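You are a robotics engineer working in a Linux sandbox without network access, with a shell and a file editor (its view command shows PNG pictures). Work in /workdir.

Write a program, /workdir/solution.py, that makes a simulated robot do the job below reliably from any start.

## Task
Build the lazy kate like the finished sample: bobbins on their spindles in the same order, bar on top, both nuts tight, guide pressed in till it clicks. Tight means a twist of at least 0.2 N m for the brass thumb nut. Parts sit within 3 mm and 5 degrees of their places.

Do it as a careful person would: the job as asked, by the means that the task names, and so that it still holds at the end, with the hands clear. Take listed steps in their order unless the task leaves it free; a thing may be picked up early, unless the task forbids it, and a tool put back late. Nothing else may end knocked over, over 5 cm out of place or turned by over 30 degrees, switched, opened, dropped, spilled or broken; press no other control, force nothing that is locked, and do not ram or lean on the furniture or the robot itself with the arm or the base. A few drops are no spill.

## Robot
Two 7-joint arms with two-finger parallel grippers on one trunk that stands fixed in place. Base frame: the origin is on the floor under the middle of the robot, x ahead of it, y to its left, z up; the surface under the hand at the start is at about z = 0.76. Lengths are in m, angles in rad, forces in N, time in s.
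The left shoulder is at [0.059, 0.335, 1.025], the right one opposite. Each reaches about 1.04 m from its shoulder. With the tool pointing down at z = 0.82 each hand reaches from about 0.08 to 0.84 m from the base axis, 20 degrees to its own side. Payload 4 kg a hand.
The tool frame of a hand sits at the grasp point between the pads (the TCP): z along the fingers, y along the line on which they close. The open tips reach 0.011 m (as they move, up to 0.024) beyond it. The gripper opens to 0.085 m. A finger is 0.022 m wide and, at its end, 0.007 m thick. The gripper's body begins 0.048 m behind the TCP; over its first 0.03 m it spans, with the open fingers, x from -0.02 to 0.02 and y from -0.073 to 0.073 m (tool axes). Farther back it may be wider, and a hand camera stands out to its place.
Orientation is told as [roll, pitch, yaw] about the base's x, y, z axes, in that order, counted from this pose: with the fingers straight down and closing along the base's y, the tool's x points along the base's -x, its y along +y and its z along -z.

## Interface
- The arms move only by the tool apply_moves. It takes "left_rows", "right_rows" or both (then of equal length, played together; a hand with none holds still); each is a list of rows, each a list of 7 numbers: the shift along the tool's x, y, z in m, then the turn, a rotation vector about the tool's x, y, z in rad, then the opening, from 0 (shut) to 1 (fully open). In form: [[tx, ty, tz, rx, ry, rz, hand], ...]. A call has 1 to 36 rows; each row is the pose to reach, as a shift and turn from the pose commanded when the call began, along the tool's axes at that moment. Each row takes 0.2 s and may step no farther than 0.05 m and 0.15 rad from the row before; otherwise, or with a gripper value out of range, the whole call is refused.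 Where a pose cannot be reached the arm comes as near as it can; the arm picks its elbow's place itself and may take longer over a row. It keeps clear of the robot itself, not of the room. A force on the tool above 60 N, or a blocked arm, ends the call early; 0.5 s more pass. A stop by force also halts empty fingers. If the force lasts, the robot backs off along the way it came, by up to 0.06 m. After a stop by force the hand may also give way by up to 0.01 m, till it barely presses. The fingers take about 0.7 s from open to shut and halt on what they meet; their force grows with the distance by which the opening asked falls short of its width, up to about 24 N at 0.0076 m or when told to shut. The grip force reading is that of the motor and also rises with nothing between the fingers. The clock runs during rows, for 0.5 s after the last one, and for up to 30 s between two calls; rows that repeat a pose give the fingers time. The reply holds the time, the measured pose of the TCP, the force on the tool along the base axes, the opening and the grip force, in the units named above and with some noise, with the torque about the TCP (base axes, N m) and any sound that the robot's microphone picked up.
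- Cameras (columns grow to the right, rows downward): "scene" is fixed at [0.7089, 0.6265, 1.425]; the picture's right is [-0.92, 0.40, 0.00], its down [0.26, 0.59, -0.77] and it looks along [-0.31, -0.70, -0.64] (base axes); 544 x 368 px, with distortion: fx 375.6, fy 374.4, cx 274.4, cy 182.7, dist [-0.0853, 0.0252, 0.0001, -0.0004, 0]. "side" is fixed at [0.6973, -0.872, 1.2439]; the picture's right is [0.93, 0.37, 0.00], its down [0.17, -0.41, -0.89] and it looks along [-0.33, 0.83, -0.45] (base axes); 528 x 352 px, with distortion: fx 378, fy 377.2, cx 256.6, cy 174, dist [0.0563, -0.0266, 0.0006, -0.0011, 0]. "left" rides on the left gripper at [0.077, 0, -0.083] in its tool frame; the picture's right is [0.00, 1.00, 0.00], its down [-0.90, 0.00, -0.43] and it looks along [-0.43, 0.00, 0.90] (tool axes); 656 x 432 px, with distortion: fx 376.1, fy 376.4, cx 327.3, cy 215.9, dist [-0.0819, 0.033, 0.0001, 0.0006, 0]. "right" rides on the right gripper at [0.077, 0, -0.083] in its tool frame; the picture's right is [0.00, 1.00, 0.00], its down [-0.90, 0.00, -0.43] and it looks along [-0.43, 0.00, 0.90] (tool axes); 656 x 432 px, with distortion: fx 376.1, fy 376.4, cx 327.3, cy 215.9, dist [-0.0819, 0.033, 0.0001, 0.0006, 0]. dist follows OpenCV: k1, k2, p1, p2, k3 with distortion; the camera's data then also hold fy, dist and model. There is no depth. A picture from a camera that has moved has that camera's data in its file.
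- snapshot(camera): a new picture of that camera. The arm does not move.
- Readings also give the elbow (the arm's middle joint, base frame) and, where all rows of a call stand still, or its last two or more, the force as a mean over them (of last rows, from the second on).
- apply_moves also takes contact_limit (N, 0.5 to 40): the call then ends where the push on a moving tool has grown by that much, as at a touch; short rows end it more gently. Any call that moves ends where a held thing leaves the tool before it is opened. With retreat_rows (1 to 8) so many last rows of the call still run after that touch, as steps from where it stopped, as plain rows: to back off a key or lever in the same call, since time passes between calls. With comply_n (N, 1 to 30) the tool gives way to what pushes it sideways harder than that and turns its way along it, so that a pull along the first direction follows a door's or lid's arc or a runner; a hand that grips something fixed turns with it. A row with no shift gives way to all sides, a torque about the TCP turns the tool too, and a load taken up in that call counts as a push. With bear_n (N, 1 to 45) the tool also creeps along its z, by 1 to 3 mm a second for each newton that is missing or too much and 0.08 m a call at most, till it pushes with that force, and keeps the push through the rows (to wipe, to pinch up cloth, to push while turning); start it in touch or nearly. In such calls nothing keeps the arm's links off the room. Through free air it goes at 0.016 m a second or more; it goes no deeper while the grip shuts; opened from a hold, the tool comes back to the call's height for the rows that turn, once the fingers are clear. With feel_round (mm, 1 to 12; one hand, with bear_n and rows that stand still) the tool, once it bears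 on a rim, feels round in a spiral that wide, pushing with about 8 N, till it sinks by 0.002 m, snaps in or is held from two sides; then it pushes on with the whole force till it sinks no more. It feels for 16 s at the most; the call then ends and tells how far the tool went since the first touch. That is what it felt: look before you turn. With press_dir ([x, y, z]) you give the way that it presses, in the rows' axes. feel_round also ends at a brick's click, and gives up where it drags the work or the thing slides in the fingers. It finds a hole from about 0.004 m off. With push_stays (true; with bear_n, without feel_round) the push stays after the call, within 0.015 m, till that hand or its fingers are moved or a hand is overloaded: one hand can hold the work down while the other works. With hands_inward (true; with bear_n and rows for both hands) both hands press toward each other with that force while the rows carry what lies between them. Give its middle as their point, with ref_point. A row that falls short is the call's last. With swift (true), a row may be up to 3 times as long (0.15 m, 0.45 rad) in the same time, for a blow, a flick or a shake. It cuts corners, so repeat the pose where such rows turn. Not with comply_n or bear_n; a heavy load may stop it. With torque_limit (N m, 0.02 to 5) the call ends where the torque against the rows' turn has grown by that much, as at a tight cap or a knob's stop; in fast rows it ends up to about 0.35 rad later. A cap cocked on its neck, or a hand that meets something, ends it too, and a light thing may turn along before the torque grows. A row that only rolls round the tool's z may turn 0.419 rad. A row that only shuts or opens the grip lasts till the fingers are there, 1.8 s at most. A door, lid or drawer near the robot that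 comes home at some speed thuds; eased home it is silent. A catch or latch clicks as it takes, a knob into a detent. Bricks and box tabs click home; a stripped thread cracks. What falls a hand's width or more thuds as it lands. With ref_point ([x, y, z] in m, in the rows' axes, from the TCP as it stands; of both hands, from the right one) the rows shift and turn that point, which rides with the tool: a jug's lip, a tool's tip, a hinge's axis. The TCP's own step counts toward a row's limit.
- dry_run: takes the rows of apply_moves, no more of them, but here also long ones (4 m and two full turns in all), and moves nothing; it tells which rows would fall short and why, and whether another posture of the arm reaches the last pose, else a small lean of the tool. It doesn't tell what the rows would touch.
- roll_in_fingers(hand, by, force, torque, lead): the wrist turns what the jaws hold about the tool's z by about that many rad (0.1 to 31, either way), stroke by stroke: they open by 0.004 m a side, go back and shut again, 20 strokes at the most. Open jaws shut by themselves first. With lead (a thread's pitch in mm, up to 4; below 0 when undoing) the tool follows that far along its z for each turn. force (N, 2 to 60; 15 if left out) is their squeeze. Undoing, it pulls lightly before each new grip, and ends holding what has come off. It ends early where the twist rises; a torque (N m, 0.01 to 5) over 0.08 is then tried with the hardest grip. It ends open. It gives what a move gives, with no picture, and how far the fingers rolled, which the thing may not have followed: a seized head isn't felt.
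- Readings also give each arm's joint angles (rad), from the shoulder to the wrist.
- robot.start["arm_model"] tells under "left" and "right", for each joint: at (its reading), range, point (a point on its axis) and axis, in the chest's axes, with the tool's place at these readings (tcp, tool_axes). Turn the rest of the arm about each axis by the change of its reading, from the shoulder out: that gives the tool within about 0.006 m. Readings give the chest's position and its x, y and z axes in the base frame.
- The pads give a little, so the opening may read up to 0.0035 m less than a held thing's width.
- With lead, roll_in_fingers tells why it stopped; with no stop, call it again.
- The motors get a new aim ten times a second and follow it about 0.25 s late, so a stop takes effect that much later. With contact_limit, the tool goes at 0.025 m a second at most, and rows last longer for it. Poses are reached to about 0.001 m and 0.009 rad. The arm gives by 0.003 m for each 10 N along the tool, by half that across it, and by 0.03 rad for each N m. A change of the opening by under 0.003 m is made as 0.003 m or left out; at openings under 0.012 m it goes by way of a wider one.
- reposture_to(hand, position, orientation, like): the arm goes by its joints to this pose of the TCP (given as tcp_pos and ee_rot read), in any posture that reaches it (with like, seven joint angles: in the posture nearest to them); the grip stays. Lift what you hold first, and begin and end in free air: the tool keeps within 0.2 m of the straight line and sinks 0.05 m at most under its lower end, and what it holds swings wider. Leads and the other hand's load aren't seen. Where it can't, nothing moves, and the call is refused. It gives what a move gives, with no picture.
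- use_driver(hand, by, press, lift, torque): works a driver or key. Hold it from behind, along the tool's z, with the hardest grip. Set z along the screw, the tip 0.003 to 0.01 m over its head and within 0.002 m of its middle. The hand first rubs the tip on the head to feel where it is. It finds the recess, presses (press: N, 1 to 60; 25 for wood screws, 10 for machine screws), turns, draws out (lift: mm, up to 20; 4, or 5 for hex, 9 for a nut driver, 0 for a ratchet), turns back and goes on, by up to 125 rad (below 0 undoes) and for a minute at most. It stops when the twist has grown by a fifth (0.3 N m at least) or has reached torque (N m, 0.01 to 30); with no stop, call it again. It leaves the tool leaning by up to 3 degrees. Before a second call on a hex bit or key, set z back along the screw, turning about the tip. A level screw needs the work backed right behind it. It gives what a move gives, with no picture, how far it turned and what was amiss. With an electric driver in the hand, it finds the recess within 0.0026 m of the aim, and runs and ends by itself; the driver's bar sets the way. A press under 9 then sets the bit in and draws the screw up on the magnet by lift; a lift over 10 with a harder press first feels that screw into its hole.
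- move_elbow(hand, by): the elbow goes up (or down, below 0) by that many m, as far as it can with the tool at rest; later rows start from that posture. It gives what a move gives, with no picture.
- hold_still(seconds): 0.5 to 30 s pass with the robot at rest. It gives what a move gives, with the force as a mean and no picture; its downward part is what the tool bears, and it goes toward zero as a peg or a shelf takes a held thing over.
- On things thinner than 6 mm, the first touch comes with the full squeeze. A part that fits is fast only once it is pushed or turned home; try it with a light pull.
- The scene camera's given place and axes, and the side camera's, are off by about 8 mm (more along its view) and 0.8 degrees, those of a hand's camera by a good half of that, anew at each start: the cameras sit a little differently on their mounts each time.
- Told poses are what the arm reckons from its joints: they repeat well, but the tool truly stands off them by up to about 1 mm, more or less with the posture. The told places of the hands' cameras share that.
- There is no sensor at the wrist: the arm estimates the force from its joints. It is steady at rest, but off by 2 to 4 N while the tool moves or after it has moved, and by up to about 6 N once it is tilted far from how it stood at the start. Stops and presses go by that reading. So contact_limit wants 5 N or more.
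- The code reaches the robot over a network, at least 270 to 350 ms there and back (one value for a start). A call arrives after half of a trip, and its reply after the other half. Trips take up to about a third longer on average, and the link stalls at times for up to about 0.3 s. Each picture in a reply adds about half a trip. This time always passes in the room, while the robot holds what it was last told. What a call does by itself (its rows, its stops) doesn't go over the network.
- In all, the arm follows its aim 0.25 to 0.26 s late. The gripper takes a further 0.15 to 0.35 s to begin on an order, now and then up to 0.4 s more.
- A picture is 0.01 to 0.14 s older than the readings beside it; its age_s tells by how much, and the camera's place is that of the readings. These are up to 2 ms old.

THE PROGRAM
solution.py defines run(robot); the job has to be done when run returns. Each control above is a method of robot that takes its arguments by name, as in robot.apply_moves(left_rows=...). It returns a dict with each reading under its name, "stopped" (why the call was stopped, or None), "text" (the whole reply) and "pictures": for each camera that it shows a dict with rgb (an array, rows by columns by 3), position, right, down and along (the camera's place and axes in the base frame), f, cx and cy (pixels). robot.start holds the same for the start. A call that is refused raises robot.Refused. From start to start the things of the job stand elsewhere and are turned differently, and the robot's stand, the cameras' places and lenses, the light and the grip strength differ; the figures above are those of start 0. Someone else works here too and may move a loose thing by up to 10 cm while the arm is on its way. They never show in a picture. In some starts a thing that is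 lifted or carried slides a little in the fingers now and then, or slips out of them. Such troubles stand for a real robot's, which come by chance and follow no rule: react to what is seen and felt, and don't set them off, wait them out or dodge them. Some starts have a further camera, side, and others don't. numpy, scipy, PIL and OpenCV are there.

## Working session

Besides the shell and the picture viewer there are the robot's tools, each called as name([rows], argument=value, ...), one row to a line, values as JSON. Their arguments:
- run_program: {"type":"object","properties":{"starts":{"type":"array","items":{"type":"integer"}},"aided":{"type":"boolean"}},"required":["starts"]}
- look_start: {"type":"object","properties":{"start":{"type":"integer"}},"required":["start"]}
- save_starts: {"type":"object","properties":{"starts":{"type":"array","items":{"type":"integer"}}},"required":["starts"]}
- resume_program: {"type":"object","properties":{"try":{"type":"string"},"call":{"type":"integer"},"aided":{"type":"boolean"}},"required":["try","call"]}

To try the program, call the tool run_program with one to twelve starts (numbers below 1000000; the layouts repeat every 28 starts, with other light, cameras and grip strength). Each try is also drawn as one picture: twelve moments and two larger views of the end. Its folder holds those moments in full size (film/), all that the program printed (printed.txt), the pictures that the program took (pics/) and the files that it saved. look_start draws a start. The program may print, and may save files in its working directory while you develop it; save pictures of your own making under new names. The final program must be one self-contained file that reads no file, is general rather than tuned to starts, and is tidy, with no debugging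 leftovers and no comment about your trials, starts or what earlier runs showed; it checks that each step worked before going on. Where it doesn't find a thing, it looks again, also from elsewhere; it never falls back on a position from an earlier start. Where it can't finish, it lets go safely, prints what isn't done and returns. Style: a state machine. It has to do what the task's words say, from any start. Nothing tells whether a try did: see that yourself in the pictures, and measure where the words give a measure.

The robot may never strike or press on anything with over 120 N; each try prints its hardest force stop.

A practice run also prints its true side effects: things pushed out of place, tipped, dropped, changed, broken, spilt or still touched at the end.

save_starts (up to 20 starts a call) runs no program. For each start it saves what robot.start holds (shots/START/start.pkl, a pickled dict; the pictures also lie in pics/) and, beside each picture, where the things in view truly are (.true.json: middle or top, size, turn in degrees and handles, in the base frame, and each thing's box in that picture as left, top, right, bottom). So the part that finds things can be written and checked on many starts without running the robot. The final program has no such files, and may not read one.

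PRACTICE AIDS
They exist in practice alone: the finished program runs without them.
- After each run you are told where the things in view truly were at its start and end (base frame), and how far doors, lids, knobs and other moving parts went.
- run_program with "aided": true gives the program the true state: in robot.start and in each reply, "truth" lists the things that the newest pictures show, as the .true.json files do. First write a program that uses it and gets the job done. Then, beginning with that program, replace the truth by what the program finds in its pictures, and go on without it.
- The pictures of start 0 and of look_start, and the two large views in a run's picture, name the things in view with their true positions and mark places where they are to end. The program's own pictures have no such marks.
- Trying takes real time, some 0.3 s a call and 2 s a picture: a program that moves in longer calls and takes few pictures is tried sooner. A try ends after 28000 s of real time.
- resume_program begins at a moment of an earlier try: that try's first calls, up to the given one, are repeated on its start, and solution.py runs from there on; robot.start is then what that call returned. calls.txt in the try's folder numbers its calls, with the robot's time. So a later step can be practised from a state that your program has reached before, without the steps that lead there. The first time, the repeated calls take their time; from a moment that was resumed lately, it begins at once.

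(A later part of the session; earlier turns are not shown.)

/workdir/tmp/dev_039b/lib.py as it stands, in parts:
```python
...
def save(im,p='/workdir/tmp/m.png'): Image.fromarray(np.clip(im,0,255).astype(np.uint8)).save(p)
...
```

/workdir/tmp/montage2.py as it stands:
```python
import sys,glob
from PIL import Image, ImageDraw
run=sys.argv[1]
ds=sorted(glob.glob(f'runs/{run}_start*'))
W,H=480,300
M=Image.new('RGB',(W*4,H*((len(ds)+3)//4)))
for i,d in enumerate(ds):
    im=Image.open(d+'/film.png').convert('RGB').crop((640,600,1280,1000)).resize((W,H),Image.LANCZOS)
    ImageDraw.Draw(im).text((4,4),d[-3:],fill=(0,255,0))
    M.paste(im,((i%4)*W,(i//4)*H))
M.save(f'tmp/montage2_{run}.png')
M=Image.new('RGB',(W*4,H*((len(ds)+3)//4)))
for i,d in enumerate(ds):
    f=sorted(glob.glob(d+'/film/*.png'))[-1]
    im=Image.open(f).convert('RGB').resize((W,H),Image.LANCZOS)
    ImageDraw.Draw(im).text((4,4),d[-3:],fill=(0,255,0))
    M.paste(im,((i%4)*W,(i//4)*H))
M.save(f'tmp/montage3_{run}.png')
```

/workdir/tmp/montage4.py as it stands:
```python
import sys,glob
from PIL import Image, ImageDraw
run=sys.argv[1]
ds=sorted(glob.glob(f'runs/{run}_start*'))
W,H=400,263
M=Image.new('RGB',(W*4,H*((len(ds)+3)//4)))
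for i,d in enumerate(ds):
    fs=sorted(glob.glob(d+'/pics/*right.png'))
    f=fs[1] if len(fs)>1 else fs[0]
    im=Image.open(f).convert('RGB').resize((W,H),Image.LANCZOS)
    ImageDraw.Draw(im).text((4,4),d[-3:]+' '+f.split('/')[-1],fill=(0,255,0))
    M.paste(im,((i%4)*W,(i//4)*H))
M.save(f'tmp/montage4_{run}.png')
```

run_program(starts=[474,475,476,477,478,479,480,481,482,483,484,485])

```text
start 474: the program ran to its end; ended at 1554 s after 661 calls; force stops 0; side effects: none; picture: runs/046_start474/film.png
truly, at the start (base frame, m): wooden spindle middle [0.69, 0.38, 0.84], turned -75.0 degrees; red bobbin middle [0.603, 0.159, 0.809], turned 103.0 degrees; wooden spindle middle [0.703, 0.331, 0.84], turned -75.0 degrees; yellow bobbin middle [0.583, 0.445, 0.809], turned -75.0 degrees; wooden spindle middle [0.716, 0.283, 0.84], turned -75.0 degrees; blue bobbin middle [0.569, 0.338, 0.809], turned 157.0 degrees; top bar middle [0.58, -0.055, 0.767], turned 85.0 degrees; brass thumb nut middle [0.596, -0.318, 0.768], turned 15.0 degrees; brass thumb nut middle [0.547, -0.269, 0.768], turned 167.0 degrees; white thread guide middle [0.62, 0.22, 0.788], turned -147.0 degrees; spindle stand middle [0.709, 0.307, 0.776], turned -75.0 degrees; lazy kate base middle [0.714, 0.04, 0.842], turned -90.0 degrees; finished sample kate middle [0.734, -0.265, 0.854], turned -90.0 degrees
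truly, at the end (base frame, m): wooden spindle middle [0.733, -0.029, 0.843], turned -91.0 degrees; red bobbin middle [0.734, 0.107, 0.838], turned 108.0 degrees; wooden spindle middle [0.733, 0.039, 0.843], turned -80.0 degrees; yellow bobbin middle [0.734, 0.04, 0.838], turned -165.0 degrees; wooden spindle middle [0.734, 0.107, 0.843], turned -60.0 degrees; blue bobbin middle [0.734, -0.029, 0.838], turned 31.0 degrees; top bar middle [0.734, 0.038, 0.904], turned 90.0 degrees; brass thumb nut middle [0.732, -0.076, 0.919], turned -15.0 degrees; brass thumb nut middle [0.734, 0.154, 0.919], turned 154.0 degrees; white thread guide middle [0.675, 0.04, 0.801], turned -152.0 degrees; spindle stand middle [0.708, 0.306, 0.776], turned -74.0 degrees
truly, parts that move: ball winder crank turns from 0 (shut) to 360 (open) degrees: 0 at the start, 0 to 0 on the way, 0 at the end; ball winder chuck turns from 0 (shut) to 360 (open) degrees: 0 at the start, 0 to 0 on the way, 0 at the end
left nut: the nut slipped out of the fingers
The lazy kate is built

start 475: the program ran to its end; ended at 1501 s after 645 calls; force stops 0; side effects: none; picture: runs/046_start475/film.png
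truly, at the start (base frame, m): wooden spindle middle [0.705, 0.273, 0.84], turned -84.0 degrees; red bobbin middle [0.585, 0.179, 0.809], turned -105.0 degrees; wooden spindle middle [0.711, 0.224, 0.84], turned -84.0 degrees; yellow bobbin middle [0.604, 0.333, 0.809], turned 34.0 degrees; wooden spindle middle [0.716, 0.174, 0.84], turned -84.0 degrees; blue bobbin middle [0.566, 0.088, 0.809], turned -154.0 degrees; top bar middle [0.572, -0.304, 0.767], turned -94.0 degrees; brass thumb nut middle [0.627, -0.449, 0.768], turned 13.0 degrees; brass thumb nut middle [0.595, -0.115, 0.768], turned 172.0 degrees; white thread guide middle [0.647, 0.135, 0.769], turned 97.0 degrees; spindle stand middle [0.713, 0.199, 0.776], turned -84.0 degrees; lazy kate base middle [0.713, -0.06, 0.842], turned -90.0 degrees; finished sample kate middle [0.733, -0.365, 0.854], turned -90.0 degrees
truly, at the end (base frame, m): wooden spindle middle [0.734, -0.128, 0.843], turned -86.0 degrees; red bobbin middle [0.735, 0.009, 0.838], turned -103.0 degrees; wooden spindle middle [0.734, -0.06, 0.843], turned -84.0 degrees; yellow bobbin middle [0.734, -0.061, 0.838], turned -24.0 degrees; wooden spindle middle [0.734, 0.008, 0.843], turned -56.0 degrees; blue bobbin middle [0.735, -0.128, 0.838], turned -145.0 degrees; top bar middle [0.734, -0.059, 0.904], turned -90.0 degrees; brass thumb nut middle [0.734, 0.055, 0.919], turned -9.0 degrees; brass thumb nut middle [0.734, -0.175, 0.919], turned 154.0 degrees; white thread guide middle [0.676, -0.06, 0.801], turned 163.0 degrees; finished sample kate middle [0.733, -0.365, 0.854], turned -90.0 degrees
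truly, parts that move: ball winder crank turns from 0 (shut) to 360 (open) degrees: 0 at the start, 0 to 0 on the way, 0 at the end; ball winder chuck turns from 0 (shut) to 360 (open) degrees: 0 at the start, 0 to 0 on the way, 0 at the end; ball winder guide arm turns from 0 (shut) to 75 (open) degrees: 0 at the start, 0 to 0 on the way, 0 at the end
right nut: the nut slipped out of the fingers
The lazy kate is built

start 476: the program ran to its end; ended at 1415 s after 569 calls; force stops 0; side effects: none; picture: runs/046_start476/film.png
truly, at the start (base frame, m): wooden spindle middle [0.628, 0.303, 0.84], turned -73.0 degrees; red bobbin middle [0.496, 0.077, 0.809], turned 10.0 degrees; wooden spindle middle [0.642, 0.255, 0.84], turned -73.0 degrees; yellow bobbin middle [0.484, 0.208, 0.809], turned -56.0 degrees; wooden spindle middle [0.657, 0.207, 0.84], turned -73.0 degrees; blue bobbin middle [0.468, 0.305, 0.809], turned -171.0 degrees; top bar middle [0.484, -0.348, 0.767], turned -90.0 degrees; brass thumb nut middle [0.513, -0.178, 0.768], turned -10.0 degrees; brass thumb nut middle [0.462, -0.038, 0.768], turned -155.0 degrees; white thread guide middle [0.564, 0.222, 0.788], turned -47.0 degrees; lazy kate base middle [0.614, -0.06, 0.842], turned -90.0 degrees; finished sample kate middle [0.634, -0.365, 0.854], turned -90.0 degrees
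truly, at the end (base frame, m): wooden spindle middle [0.635, -0.128, 0.843], turned -132.0 degrees; red bobbin middle [0.635, 0.008, 0.838], turned 18.0 degrees; wooden spindle middle [0.635, -0.06, 0.843], turned -76.0 degrees; yellow bobbin middle [0.634, -0.059, 0.838], turned -44.0 degrees; wooden spindle middle [0.635, 0.008, 0.843], turned -40.0 degrees; blue bobbin middle [0.634, -0.129, 0.838], turned 54.0 degrees; top bar middle [0.635, -0.06, 0.904], turned -90.0 degrees; brass thumb nut middle [0.635, 0.055, 0.919], turned -41.0 degrees; brass thumb nut middle [0.635, -0.175, 0.919], turned 174.0 degrees; white thread guide middle [0.577, -0.06, 0.801], turned -75.0 degrees; finished sample kate middle [0.634, -0.365, 0.854], turned -90.0 degrees; ball winder crank middle [0.76, -0.47, 0.823], turned to 0.0 degrees (shut 0.0, open 360.0); spindle stand middle [0.651, 0.233, 0.776], turned -73.0 degrees
truly, parts that move: ball winder crank turns from 0 (shut) to 360 (open) degrees: 0 at the start, 0 to 0 on the way, 0 at the end; ball winder chuck turns from 0 (shut) to 360 (open) degrees: 0 at the start, 0 to 0 on the way, 0 at the end
The lazy kate is built

start 477: the program ran to its end; ended at 1431 s after 611 calls; force stops 0; side effects: none; picture: runs/046_start477/film.png
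truly, at the start (base frame, m): wooden spindle middle [0.615, 0.447, 0.84], turned -88.0 degrees; red bobbin middle [0.645, 0.579, 0.809], turned 11.0 degrees; wooden spindle middle [0.617, 0.397, 0.84], turned -88.0 degrees; yellow bobbin middle [0.533, 0.577, 0.809], turned 98.0 degrees; wooden spindle middle [0.619, 0.347, 0.84], turned -88.0 degrees; blue bobbin middle [0.521, 0.25, 0.809], turned 17.0 degrees; top bar middle [0.594, -0.205, 0.767], turned -90.0 degrees; brass thumb nut middle [0.527, 0.161, 0.768], turned 136.0 degrees; brass thumb nut middle [0.523, 0.067, 0.768], turned -166.0 degrees; white thread guide middle [0.651, 0.427, 0.788], turned 151.0 degrees; spindle stand middle [0.618, 0.372, 0.776], turned -88.0 degrees; lazy kate base middle [0.664, 0.09, 0.842], turned -90.0 degrees; finished sample kate middle [0.683, -0.215, 0.854], turned -90.0 degrees
truly, at the end (base frame, m): wooden spindle middle [0.683, 0.021, 0.843], turned -91.0 degrees; red bobbin middle [0.684, 0.157, 0.838], turned 45.0 degrees; wooden spindle middle [0.684, 0.089, 0.843], turned -94.0 degrees; yellow bobbin middle [0.683, 0.088, 0.838], turned 12.0 degrees; wooden spindle middle [0.685, 0.157, 0.843], turned -30.0 degrees; blue bobbin middle [0.682, 0.02, 0.838], turned 19.0 degrees; top bar middle [0.683, 0.089, 0.904], turned -91.0 degrees; brass thumb nut middle [0.682, -0.026, 0.919], turned 102.0 degrees; brass thumb nut middle [0.685, 0.204, 0.919], turned 169.0 degrees; white thread guide middle [0.625, 0.09, 0.801], turned 150.0 degrees; spindle stand middle [0.617, 0.373, 0.776], turned -88.0 degrees
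truly, parts that move: ball winder crank turns from 0 (shut) to 360 (open) degrees: 0 at the start, 0 to 0 on the way, 0 at the end; ball winder chuck turns from 0 (shut) to 360 (open) degrees: 0 at the start, 0 to 0 on the way, 0 at the end
The lazy kate is built

start 478: the program ran to its end; ended at 1539 s after 647 calls; force stops 0; side effects: none; picture: runs/046_start478/film.png
truly, at the start (base frame, m): wooden spindle middle [0.698, 0.366, 0.84], turned -91.0 degrees; red bobbin middle [0.685, 0.492, 0.809], turned -81.0 degrees; wooden spindle middle [0.697, 0.316, 0.84], turned -91.0 degrees; yellow bobbin middle [0.607, 0.407, 0.809], turned -159.0 degrees; wooden spindle middle [0.695, 0.266, 0.84], turned -91.0 degrees; blue bobbin middle [0.615, 0.303, 0.809], turned 33.0 degrees; top bar middle [0.624, -0.298, 0.767], turned -74.0 degrees; brass thumb nut middle [0.624, 0.076, 0.768], turned -155.0 degrees; brass thumb nut middle [0.665, -0.078, 0.768], turned -176.0 degrees; white thread guide middle [0.617, 0.148, 0.788], turned -87.0 degrees; finished sample kate middle [0.783, -0.265, 0.854], turned -90.0 degrees; lazy kate base middle [0.764, 0.04, 0.842], turned -90.0 degrees; spindle stand middle [0.696, 0.291, 0.776], turned -91.0 degrees
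truly, at the end (base frame, m): wooden spindle middle [0.784, 0.107, 0.843], turned -79.0 degrees; red bobbin middle [0.784, 0.108, 0.838], turned -154.0 degrees; wooden spindle middle [0.784, 0.039, 0.843], turned -152.0 degrees; yellow bobbin middle [0.784, 0.04, 0.838], turned 158.0 degrees; wooden spindle middle [0.783, -0.029, 0.843], turned -149.0 degrees; blue bobbin middle [0.784, -0.029, 0.838], turned -40.0 degrees; top bar middle [0.784, 0.04, 0.904], turned -90.0 degrees; brass thumb nut middle [0.783, -0.076, 0.919], turned -180.0 degrees; brass thumb nut middle [0.785, 0.154, 0.919], turned 157.0 degrees; white thread guide middle [0.726, 0.04, 0.801], turned -85.0 degrees; spindle stand middle [0.695, 0.294, 0.776], turned -91.0 degrees
truly, parts that move: ball winder crank turns from 0 (shut) to 360 (open) degrees: 0 at the start, 0 to 0 on the way, 0 at the end; ball winder chuck turns from 0 (shut) to 360 (open) degrees: 0 at the start, 0 to 0 on the way, 0 at the end
The lazy kate is built

start 479: the program ran to its end; ended at 1426 s after 589 calls; force stops 0; side effects: none; picture: runs/046_start479/film.png
truly, at the start (base frame, m): wooden spindle middle [0.657, 0.324, 0.84], turned -93.0 degrees; red bobbin middle [0.572, 0.184, 0.809], turned -4.0 degrees; wooden spindle middle [0.654, 0.274, 0.84], turned -93.0 degrees; yellow bobbin middle [0.609, 0.443, 0.809], turned 130.0 degrees; wooden spindle middle [0.651, 0.224, 0.84], turned -93.0 degrees; blue bobbin middle [0.564, 0.281, 0.809], turned -42.0 degrees; top bar middle [0.574, -0.301, 0.767], turned -81.0 degrees; brass thumb nut middle [0.604, -0.044, 0.768], turned 14.0 degrees; brass thumb nut middle [0.6, -0.108, 0.768], turned 43.0 degrees; white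 thread guide middle [0.721, 0.399, 0.788], turned 124.0 degrees; lazy kate base middle [0.713, -0.01, 0.842], turned -90.0 degrees; finished sample kate middle [0.733, -0.315, 0.854], turned -90.0 degrees
truly, at the end (base frame, m): wooden spindle middle [0.733, -0.079, 0.843], turned -94.0 degrees; red bobbin middle [0.734, 0.056, 0.838], turned 29.0 degrees; wooden spindle middle [0.734, -0.011, 0.843], turned -92.0 degrees; yellow bobbin middle [0.734, -0.011, 0.838], turned 45.0 degrees; wooden spindle middle [0.734, 0.057, 0.843], turned -57.0 degrees; blue bobbin middle [0.734, -0.078, 0.838], turned -56.0 degrees; top bar middle [0.735, -0.011, 0.904], turned -90.0 degrees; brass thumb nut middle [0.735, 0.104, 0.919], turned -6.0 degrees; brass thumb nut middle [0.733, -0.126, 0.919], turned 22.0 degrees; white thread guide middle [0.676, -0.01, 0.801], turned 125.0 degrees; spindle stand middle [0.654, 0.249, 0.776], turned -93.0 degrees; finished sample kate middle [0.733, -0.315, 0.854], turned -90.0 degrees
truly, parts that move: ball winder crank turns from 0 (shut) to 360 (open) degrees: 0 at the start, 0 to 0 on the way, 0 at the end; ball winder chuck turns from 0 (shut) to 360 (open) degrees: 0 at the start, 0 to 0 on the way, 0 at the end; ball winder guide arm turns from 0 (shut) to 75 (open) degrees: 0 at the start, 0 to 0 on the way, 0 at the end
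The lazy kate is built

start 480: the program ran to its end; ended at 1966 s after 879 calls; force stops 0; side effects: none; picture: runs/046_start480/film.png
truly, at the start (base frame, m): wooden spindle middle [0.639, 0.293, 0.84], turned -95.0 degrees; red bobbin middle [0.466, 0.095, 0.809], turned -68.0 degrees; wooden spindle middle [0.635, 0.243, 0.84], turned -95.0 degrees; yellow bobbin middle [0.443, 0.304, 0.809], turned -64.0 degrees; wooden spindle middle [0.631, 0.193, 0.84], turned -95.0 degrees; blue bobbin middle [0.523, 0.224, 0.809], turned -86.0 degrees; top bar middle [0.486, -0.373, 0.767], turned 74.0 degrees; brass thumb nut middle [0.509, -0.114, 0.768], turned -127.0 degrees; brass thumb nut middle [0.516, -0.205, 0.768], turned -56.0 degrees; white thread guide middle [0.663, 0.213, 0.804], turned 89.0 degrees; spindle stand middle [0.633, 0.218, 0.776], turned -95.0 degrees; lazy kate base middle [0.614, -0.06, 0.842], turned -90.0 degrees; finished sample kate middle [0.634, -0.365, 0.854], turned -90.0 degrees
truly, at the end (base frame, m): wooden spindle middle [0.635, -0.128, 0.843], turned -101.0 degrees; red bobbin middle [0.635, 0.007, 0.838], turned -62.0 degrees; wooden spindle middle [0.635, 0.008, 0.843], turned -59.0 degrees; yellow bobbin middle [0.634, -0.06, 0.838], turned -71.0 degrees; wooden spindle middle [0.635, -0.06, 0.843], turned -98.0 degrees; blue bobbin middle [0.634, -0.127, 0.838], turned -82.0 degrees; top bar middle [0.635, -0.06, 0.904], turned 90.0 degrees; brass thumb nut middle [0.635, -0.175, 0.919], turned -156.0 degrees; brass thumb nut middle [0.635, 0.055, 0.919], turned -87.0 degrees; white thread guide middle [0.577, -0.06, 0.801], turned 114.0 degrees; finished sample kate middle [0.634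, -0.365, 0.854], turned -90.0 degrees; ball winder crank middle [0.76, -0.47, 0.823], turned to 0.0 degrees (shut 0.0, open 360.0); spindle stand middle [0.633, 0.218, 0.776], turned -95.0 degrees
truly, parts that move: ball winder crank turns from 0 (shut) to 360 (open) degrees: 0 at the start, 0 to 0 on the way, 0 at the end; ball winder chuck turns from 0 (shut) to 360 (open) degrees: 0 at the start, 0 to 0 on the way, 0 at the end; ball winder guide arm turns from 0 (shut) to 75 (open) degrees: 0 at the start, 0 to 0 on the way, 0 at the end
thread guide: the part is not where it was
thread guide: there is no clear way for the left hand
thread guide: the guide slipped out of the fingers
thread guide: there is no clear way for the left hand
thread guide: there is no clear way for the left hand
The lazy kate is built

start 481: the program ran to its end; ended at 1304 s after 576 calls; force stops 0; side effects: none; picture: runs/046_start481/film.png
truly, at the start (base frame, m): wooden spindle middle [0.645, 0.367, 0.84], turned -69.0 degrees; red bobbin middle [0.539, 0.188, 0.809], turned 43.0 degrees; wooden spindle middle [0.662, 0.321, 0.84], turned -69.0 degrees; yellow bobbin middle [0.53, 0.361, 0.809], turned 62.0 degrees; wooden spindle middle [0.68, 0.274, 0.84], turned -69.0 degrees; blue bobbin middle [0.629, 0.449, 0.809], turned -146.0 degrees; top bar middle [0.566, -0.224, 0.767], turned -90.0 degrees; brass thumb nut middle [0.558, 0.015, 0.768], turned -63.0 degrees; brass thumb nut middle [0.502, -0.005, 0.768], turned -72.0 degrees; white thread guide middle [0.494, 0.452, 0.788], turned 172.0 degrees; finished sample kate middle [0.683, -0.265, 0.854], turned -90.0 degrees; lazy kate base middle [0.664, 0.04, 0.842], turned -90.0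 degrees
truly, at the end (base frame, m): wooden spindle middle [0.684, -0.028, 0.843], turned -85.0 degrees; red bobbin middle [0.686, 0.108, 0.838], turned 51.0 degrees; wooden spindle middle [0.685, 0.04, 0.843], turned -70.0 degrees; yellow bobbin middle [0.684, 0.039, 0.838], turned 33.0 degrees; wooden spindle middle [0.685, 0.108, 0.843], turned -10.0 degrees; blue bobbin middle [0.684, -0.028, 0.838], turned 136.0 degrees; top bar middle [0.685, 0.04, 0.904], turned -90.0 degrees; brass thumb nut middle [0.685, 0.155, 0.919], turned -90.0 degrees; brass thumb nut middle [0.684, -0.075, 0.919], turned -98.0 degrees; white thread guide middle [0.627, 0.04, 0.801], turned 81.0 degrees; spindle stand middle [0.67, 0.3, 0.776], turned -70.0 degrees; finished sample kate middle [0.683, -0.265, 0.854], turned -90.0 degrees
truly, parts that move: ball winder crank turns from 0 (shut) to 360 (open) degrees: 0 at the start, 0 to 0 on the way, 0 at the end; ball winder chuck turns from 0 (shut) to 360 (open) degrees: 0 at the start, 0 to 0 on the way, 0 at the end
The lazy kate is built

start 482: the program ran to its end; ended at 1447 s after 614 calls; force stops 1, the hardest at 60 N; side effects: none; picture: runs/046_start482/film.png
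truly, at the start (base frame, m): wooden spindle middle [0.702, 0.329, 0.84], turned -98.0 degrees; red bobbin middle [0.594, 0.303, 0.809], turned -106.0 degrees; wooden spindle middle [0.696, 0.279, 0.84], turned -98.0 degrees; yellow bobbin middle [0.683, 0.46, 0.809], turned 145.0 degrees; wooden spindle middle [0.689, 0.23, 0.84], turned -98.0 degrees; blue bobbin middle [0.535, 0.406, 0.809], turned 71.0 degrees; top bar middle [0.519, -0.287, 0.767], turned -87.0 degrees; brass thumb nut middle [0.572, -0.174, 0.768], turned -112.0 degrees; brass thumb nut middle [0.583, -0.403, 0.768], turned 148.0 degrees; white thread guide middle [0.608, 0.18, 0.788], turned -133.0 degrees; lazy kate base middle [0.664, -0.01, 0.842], turned -90.0 degrees; finished sample kate middle [0.684, -0.315, 0.854], turned -90.0 degrees; spindle stand middle [0.692, 0.254, 0.776], turned -98.0 degrees
truly, at the end (base frame, m): wooden spindle middle [0.685, 0.058, 0.843], turned -69.0 degrees; red bobbin middle [0.686, 0.058, 0.838], turned -76.0 degrees; wooden spindle middle [0.685, -0.01, 0.843], turned -105.0 degrees; yellow bobbin middle [0.686, -0.011, 0.838], turned 71.0 degrees; wooden spindle middle [0.685, -0.078, 0.843], turned 166.0 degrees; blue bobbin middle [0.685, -0.079, 0.838], turned 69.0 degrees; top bar middle [0.686, -0.011, 0.904], turned -90.0 degrees; brass thumb nut middle [0.685, -0.125, 0.919], turned -139.0 degrees; brass thumb nut middle [0.685, 0.105, 0.919], turned 126.0 degrees; white thread guide middle [0.627, -0.01, 0.801], turned -132.0 degrees; finished sample kate middle [0.684, -0.315, 0.854], turned -90.0 degrees
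truly, parts that move: ball winder crank turns from 0 (shut) to 360 (open) degrees: 0 at the start, 0 to 0 on the way, 0 at the end; ball winder chuck turns from 0 (shut) to 360 (open) degrees: 0 at the start, 0 to 0 on the way, 0 at the end; ball winder guide arm turns from 0 (shut) to 75 (open) degrees: 0 at the start, 0 to 0 on the way, 0 at the end
left nut: the fingers did not close on the nut
The lazy kate is built

start 483: the program ran to its end; ended at 1338 s after 577 calls; force stops 0; side effects: none; picture: runs/046_start483/film.png
truly, at the start (base frame, m): wooden spindle middle [0.749, 0.276, 0.84], turned -95.0 degrees; red bobbin middle [0.57, 0.072, 0.809], turned 88.0 degrees; wooden spindle middle [0.745, 0.226, 0.84], turned -95.0 degrees; yellow bobbin middle [0.627, 0.371, 0.809], turned -19.0 degrees; wooden spindle middle [0.74, 0.176, 0.84], turned -95.0 degrees; blue bobbin middle [0.584, 0.208, 0.809], turned -158.0 degrees; top bar middle [0.557, -0.29, 0.767], turned -93.0 degrees; brass thumb nut middle [0.619, -0.026, 0.768], turned -22.0 degrees; brass thumb nut middle [0.621, -0.347, 0.768], turned 20.0 degrees; white thread guide middle [0.66, 0.131, 0.788], turned 24.0 degrees; spindle stand middle [0.743, 0.201, 0.776], turned -95.0 degrees; lazy kate base middle [0.713, -0.06, 0.842], turned -90.0 degrees
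truly, at the end (base frame, m): wooden spindle middle [0.734, -0.128, 0.843], turned -90.0 degrees; red bobbin middle [0.733, 0.007, 0.838], turned 94.0 degrees; wooden spindle middle [0.734, -0.06, 0.843], turned -91.0 degrees; yellow bobbin middle [0.733, -0.061, 0.838], turned -77.0 degrees; wooden spindle middle [0.733, 0.008, 0.843], turned -62.0 degrees; blue bobbin middle [0.734, -0.127, 0.838], turned -153.0 degrees; top bar middle [0.733, -0.06, 0.904], turned -90.0 degrees; brass thumb nut middle [0.733, 0.055, 0.919], turned -38.0 degrees; brass thumb nut middle [0.734, -0.175, 0.919], turned 1.0 degrees; white thread guide middle [0.676, -0.06, 0.801], turned 18.0 degrees; finished sample kate middle [0.733, -0.365, 0.854], turned -90.0 degrees
truly, parts that move: ball winder crank turns from 0 (shut) to 360 (open) degrees: 0 at the start, 0 to 0 on the way, 0 at the end; ball winder chuck turns from 0 (shut) to 360 (open) degrees: 0 at the start, 0 to 0 on the way, 0 at the end
The lazy kate is built

start 484: the program ran to its end; ended at 1542 s after 657 calls; force stops 0; side effects: none; picture: runs/046_start484/film.png
truly, at the start (base frame, m): wooden spindle middle [0.755, 0.228, 0.84], turned -108.0 degrees; red bobbin middle [0.573, 0.076, 0.809], turned 116.0 degrees; wooden spindle middle [0.74, 0.181, 0.84], turned -108.0 degrees; yellow bobbin middle [0.683, 0.315, 0.809], turned -164.0 degrees; wooden spindle middle [0.725, 0.133, 0.84], turned -108.0 degrees; blue bobbin middle [0.589, 0.236, 0.809], turned -72.0 degrees; top bar middle [0.559, -0.397, 0.767], turned 82.0 degrees; brass thumb nut middle [0.624, -0.382, 0.768], turned -148.0 degrees; brass thumb nut middle [0.623, -0.472, 0.768], turned -88.0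 degrees; white thread guide middle [0.687, 0.117, 0.804], turned 131.0 degrees; lazy kate base middle [0.714, -0.11, 0.842], turned -90.0 degrees; finished sample kate middle [0.734, -0.415, 0.854], turned -90.0 degrees
truly, at the end (base frame, m): wooden spindle middle [0.734, -0.042, 0.843], turned -79.0 degrees; red bobbin middle [0.733, -0.042, 0.838], turned 124.0 degrees; wooden spindle middle [0.733, -0.11, 0.843], turned -151.0 degrees; yellow bobbin middle [0.733, -0.111, 0.838], turned 164.0 degrees; wooden spindle middle [0.733, -0.178, 0.843], turned 178.0 degrees; blue bobbin middle [0.732, -0.178, 0.838], turned -70.0 degrees; top bar middle [0.733, -0.11, 0.904], turned 90.0 degrees; brass thumb nut middle [0.733, -0.225, 0.919], turned -171.0 degrees; brass thumb nut middle [0.734, 0.005, 0.919], turned -67.0 degrees; white thread guide middle [0.675, -0.11, 0.801], turned -18.0 degrees; finished sample kate middle [0.734, -0.415, 0.854], turned -90.0 degrees
truly, parts that move: ball winder crank turns from 0 (shut) to 360 (open) degrees: 0 at the start, 0 to 0 on the way, 0 at the end; ball winder chuck turns from 0 (shut) to 360 (open) degrees: 0 at the start, 0 to 0 on the way, 0 at the end; ball winder guide arm turns from 0 (shut) to 75 (open) degrees: 0 at the start, 0 to 0 on the way, 0 at the end
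thread guide: the part is not where it was
The lazy kate is built

start 485: the program ran to its end; ended at 1606 s after 719 calls; force stops 0; side effects: none; picture: runs/046_start485/film.png
truly, at the start (base frame, m): wooden spindle middle [0.688, 0.458, 0.84], turned -116.0 degrees; red bobbin middle [0.527, 0.226, 0.809], turned 99.0 degrees; wooden spindle middle [0.666, 0.413, 0.84], turned -116.0 degrees; yellow bobbin middle [0.626, 0.569, 0.809], turned 42.0 degrees; wooden spindle middle [0.645, 0.368, 0.84], turned -116.0 degrees; blue bobbin middle [0.531, 0.322, 0.809], turned -7.0 degrees; top bar middle [0.511, -0.237, 0.767], turned 95.0 degrees; brass thumb nut middle [0.542, 0.05, 0.768], turned -118.0 degrees; brass thumb nut middle [0.578, -0.221, 0.768], turned 120.0 degrees; white thread guide middle [0.701, 0.491, 0.788], turned -159.0 degrees; lazy kate base middle [0.664, 0.09, 0.842], turned -90.0 degrees
truly, at the end (base frame, m): wooden spindle middle [0.685, 0.158, 0.843], turned -79.0 degrees; red bobbin middle [0.686, 0.158, 0.838], turned 97.0 degrees; wooden spindle middle [0.685, 0.09, 0.843], turned -179.0 degrees; yellow bobbin middle [0.684, 0.09, 0.838], turned -38.0 degrees; wooden spindle middle [0.684, 0.022, 0.843], turned -168.0 degrees; blue bobbin middle [0.685, 0.023, 0.838], turned -3.0 degrees; top bar middle [0.685, 0.09, 0.904], turned 90.0 degrees; brass thumb nut middle [0.684, -0.025, 0.919], turned -149.0 degrees; brass thumb nut middle [0.685, 0.205, 0.919], turned 98.0 degrees; white thread guide middle [0.626, 0.09, 0.801], turned 141.0 degrees; spindle stand middle [0.656, 0.391, 0.776], turned -116.0 degrees
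truly, parts that move: ball winder crank turns from 0 (shut) to 360 (open) degrees: 0 at the start, 0 to 0 on the way, 0 at the end; ball winder chuck turns from 0 (shut) to 360 (open) degrees: 0 at the start, 0 to 0 on the way, 0 at the end; ball winder guide arm turns from 0 (shut) to 75 (open) degrees: 0 at the start, 0 to 0 on the way, 0 at the end
top bar: the bar slipped out of the fingers
thread guide: the part is not where it was
The lazy kate is built
```

```bash
cd /workdir && python3 tmp/montage2.py 046 && python3 tmp/montage4.py 046 && cmp solution.py runs/046_start485/solution.py && echo same; cat runs/046_start482/printed.txt | cut -c1-200; grep -v "apply_moves$\|dry_run$\|snapshot$" runs/046_start482/calls.txt; grep snapshot runs/046_start482/calls.txt | awk '{printf "%s@%s ", $1, $2}' | fold -w 200 | tail -5; echo; ls runs/046_start482/film
```

```text
same
left nut: the fingers did not close on the nut
The lazy kate is built
2 7.8 s reposture_to
4 15.6 s reposture_to
100 218.7 s reposture_to
168 375.3 s reposture_to
197 440.9 s reposture_to
263 590.1 s reposture_to
266 599.5 s reposture_to
299 669.0 s reposture_to
337 742.8 s reposture_to
503 1146.5 s reposture_to
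7@20.4 12@29.9 15@37.8 18@41.6 21@45.3 24@49.3 29@60.0 32@63.8 35@67.6 38@71.6 41@76.7 44@79.8 47@83.0 50@86.3 55@94.4 58@97.7 61@100.9 64@104.1 70@146.2 79@164.7 82@170.5 85@181.2 94@194.3 95@194.8 1
04@224.6 114@244.4 117@251.4 120@262.8 128@273.9 129@274.4 137@291.6 147@310.9 153@319.9 156@343.3 162@352.2 163@352.8 172@383.6 181@407.7 184@412.8 187@416.4 193@429.6 194@430.1 203@453.5 213@478.8 2
16@484.1 219@487.7 228@506.0 229@506.5 237@531.4 247@553.0 250@559.0 253@563.6 259@577.1 260@577.6 270@609.6 278@628.1 281@634.6 284@640.8 293@652.9 294@653.5 303@676.3 313@694.2 316@701.1 319@705.5 3
22@710.3 331@721.4 332@721.9 340@748.0 420@975.6 433@1000.0 436@1003.9 439@1007.6 442@1011.6 445@1016.7 448@1019.9 451@1023.1 454@1026.3 459@1034.1 462@1037.3 465@1040.4 468@1043.6 474@1079.6 483@1104
.0 486@1110.2 489@1113.9 497@1125.5 498@1126.0 506@1152.8 583@1384.1 593@1403.8 596@1411.2 599@1415.6 609@1435.5 610@1436.1 
00_0s.png
01_41s.png
02_80s.png
03_146s.png
04_220s.png
05_311s.png
06_502s.png
07_695s.png
08_906s.png
09_1069s.png
10_1250s.png
11_1447s.png
```

View /workdir/tmp/montage3_046.png

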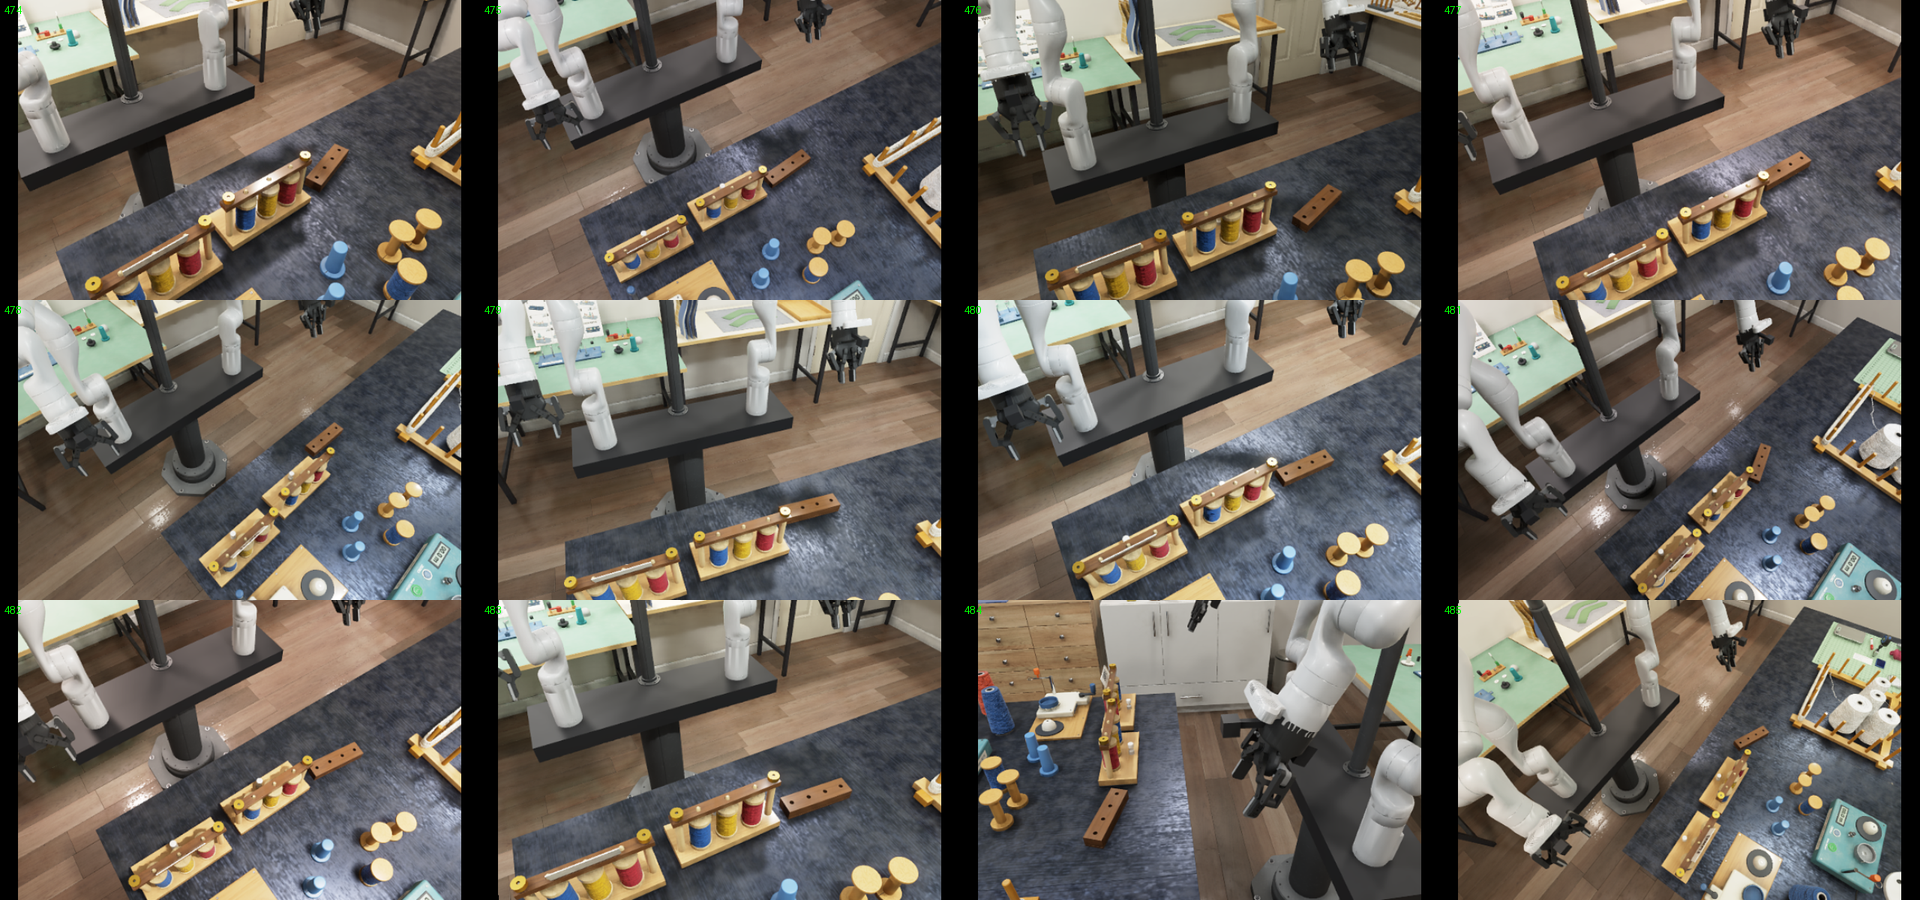

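View /workdir/tmp/montage4_046.png

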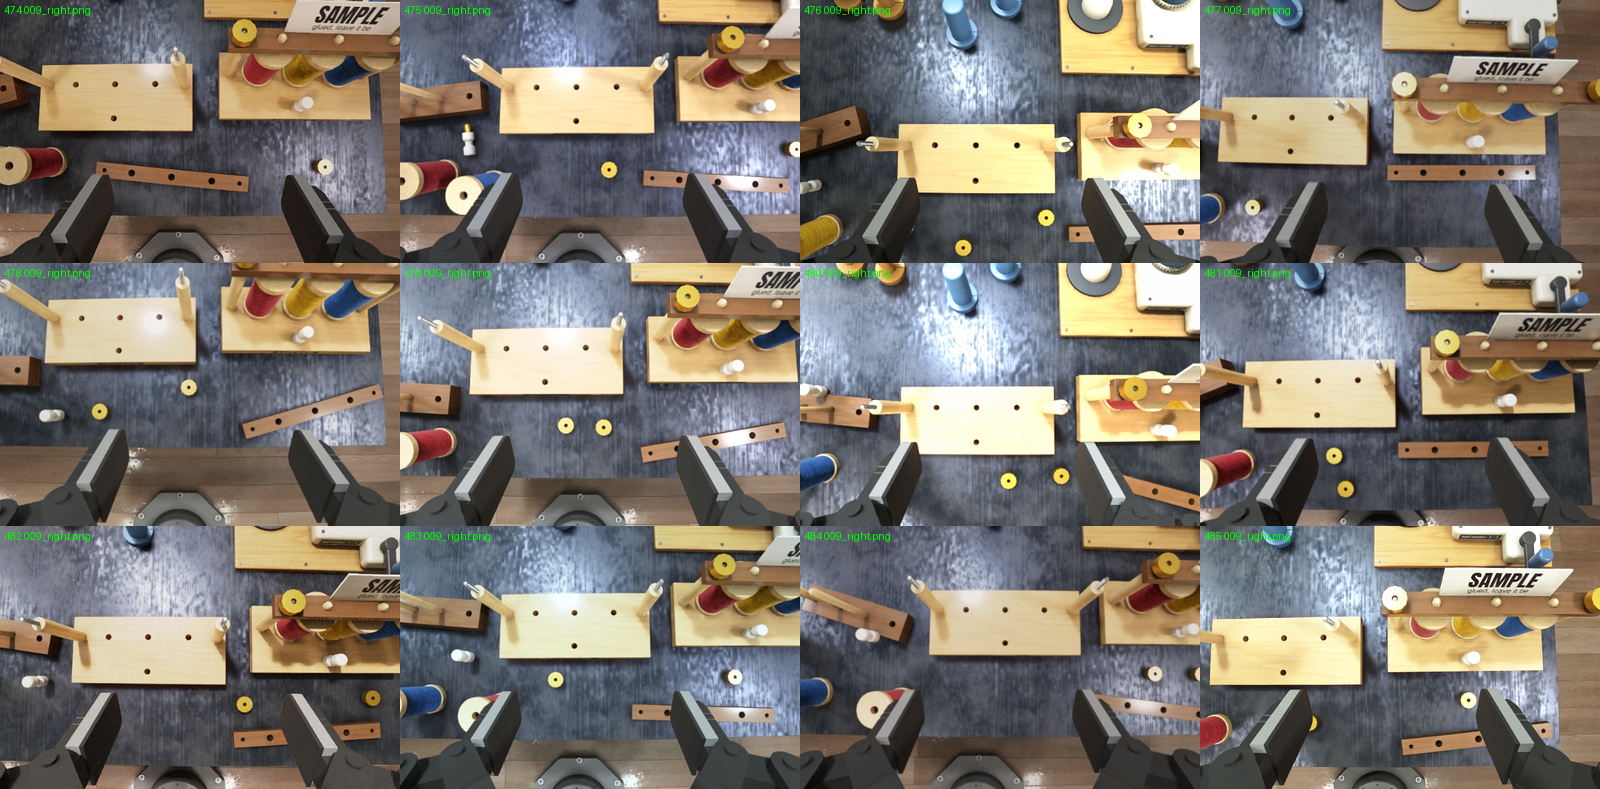

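```bash
cd /workdir && python3 tmp/montage4.py 045 && python3 tmp/montage2.py 045 && python3 -c "
from PIL import Image
a=Image.open('tmp/montage3_045.png').resize((1600,500)); b=Image.open('tmp/montage4_045.png')
M=Image.new('RGB',(1600,500+b.size[1])); M.paste(a,(0,0)); M.paste(b,(0,500)); M.save('tmp/both_045.png')"
grep -ril "force" runs/046_start482 --include=*.txt; sed -n 420,432p runs/046_start482/calls.txt | tr '\n' ';'; echo; grep -h -v "^The lazy kate is built$" runs/04[3-6]_start*/printed.txt | sed 's/^[^:]*: //' | sort | uniq -c | sort -rn; grep -l "^The lazy kate is built$" runs/04[3-6]_start*/printed.txt | wc -l; cmp solution.py tmp/solution_final.py && echo unchanged
```

```text
420 975.6 s snapshot;421 977.0 s apply_moves;422 978.2 s apply_moves;423 979.4 s apply_moves;424 980.6 s apply_moves;425 984.2 s apply_moves;426 986.0 s apply_moves;427 987.4 s apply_moves;428 989.2 s apply_moves;429 989.6 s dry_run;430 993.8 s apply_moves;431 994.1 s dry_run;432 999.7 s apply_moves;
     11 the part is not where it was
      5 there is no clear way for the left hand
      5 the fingers did not close on the nut
      2 the nut slipped out of the fingers
      1 the part is not in the fingers as it was taken
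      1 the part does not sit in its place
      1 the left camera could not be tied to the base
      1 the guide slipped out of the fingers
      1 the bar slipped out of the fingers
43
unchanged
```

View /workdir/tmp/both_045.png

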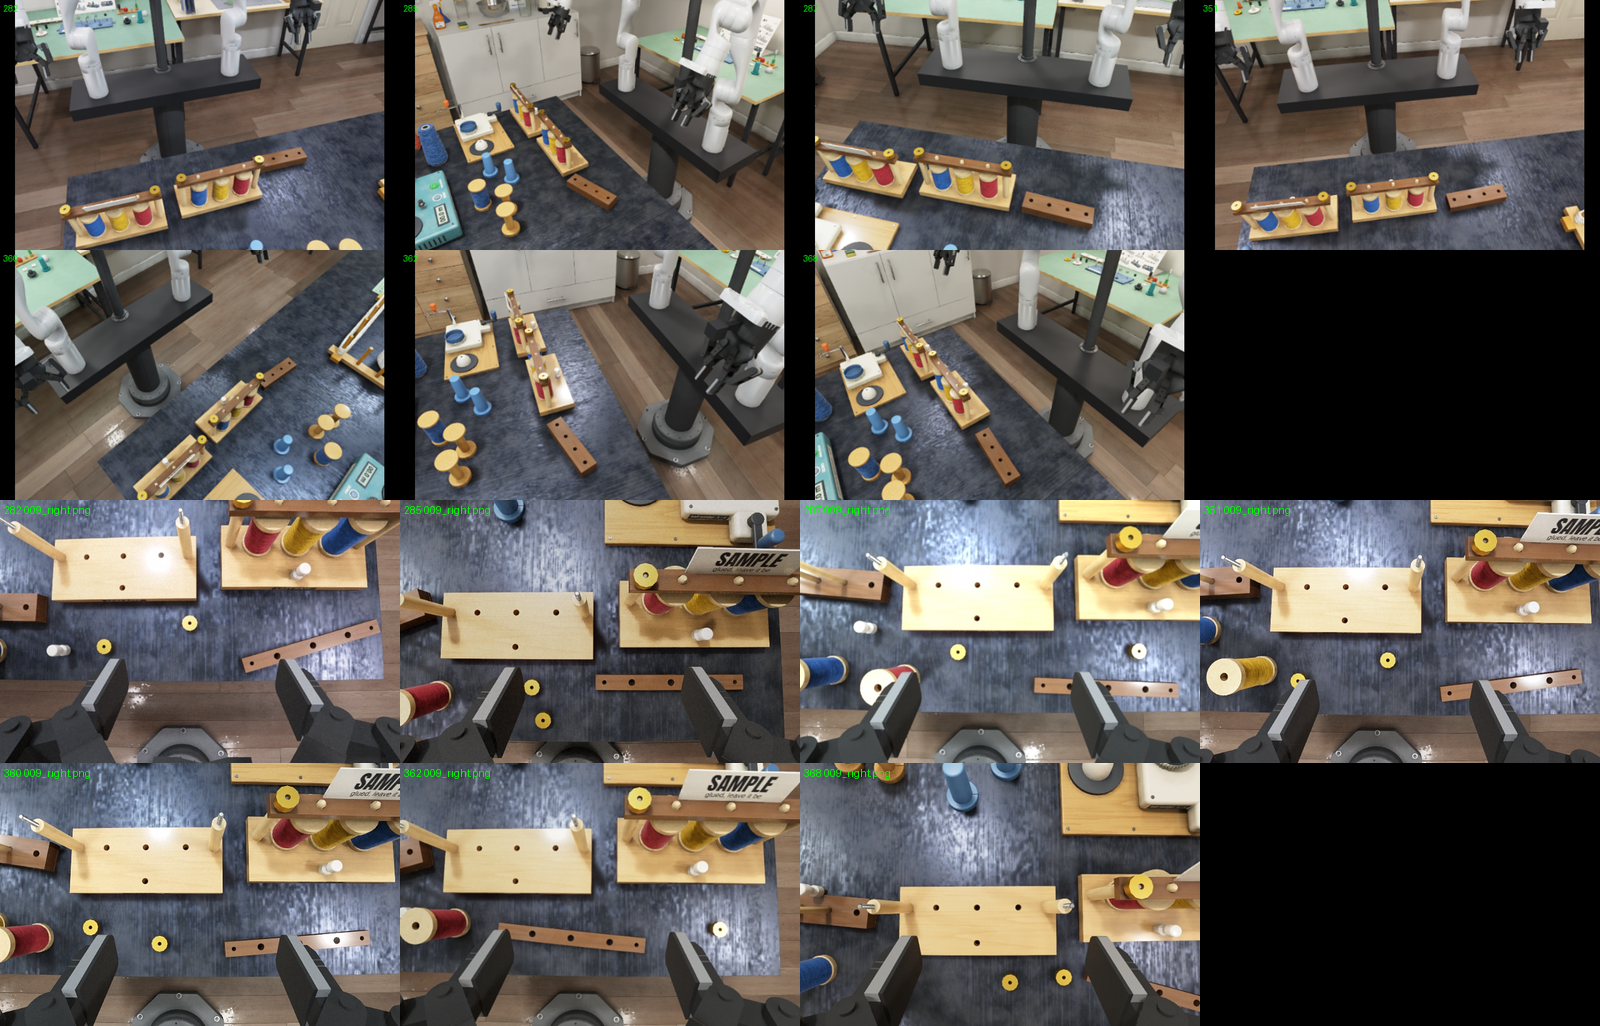

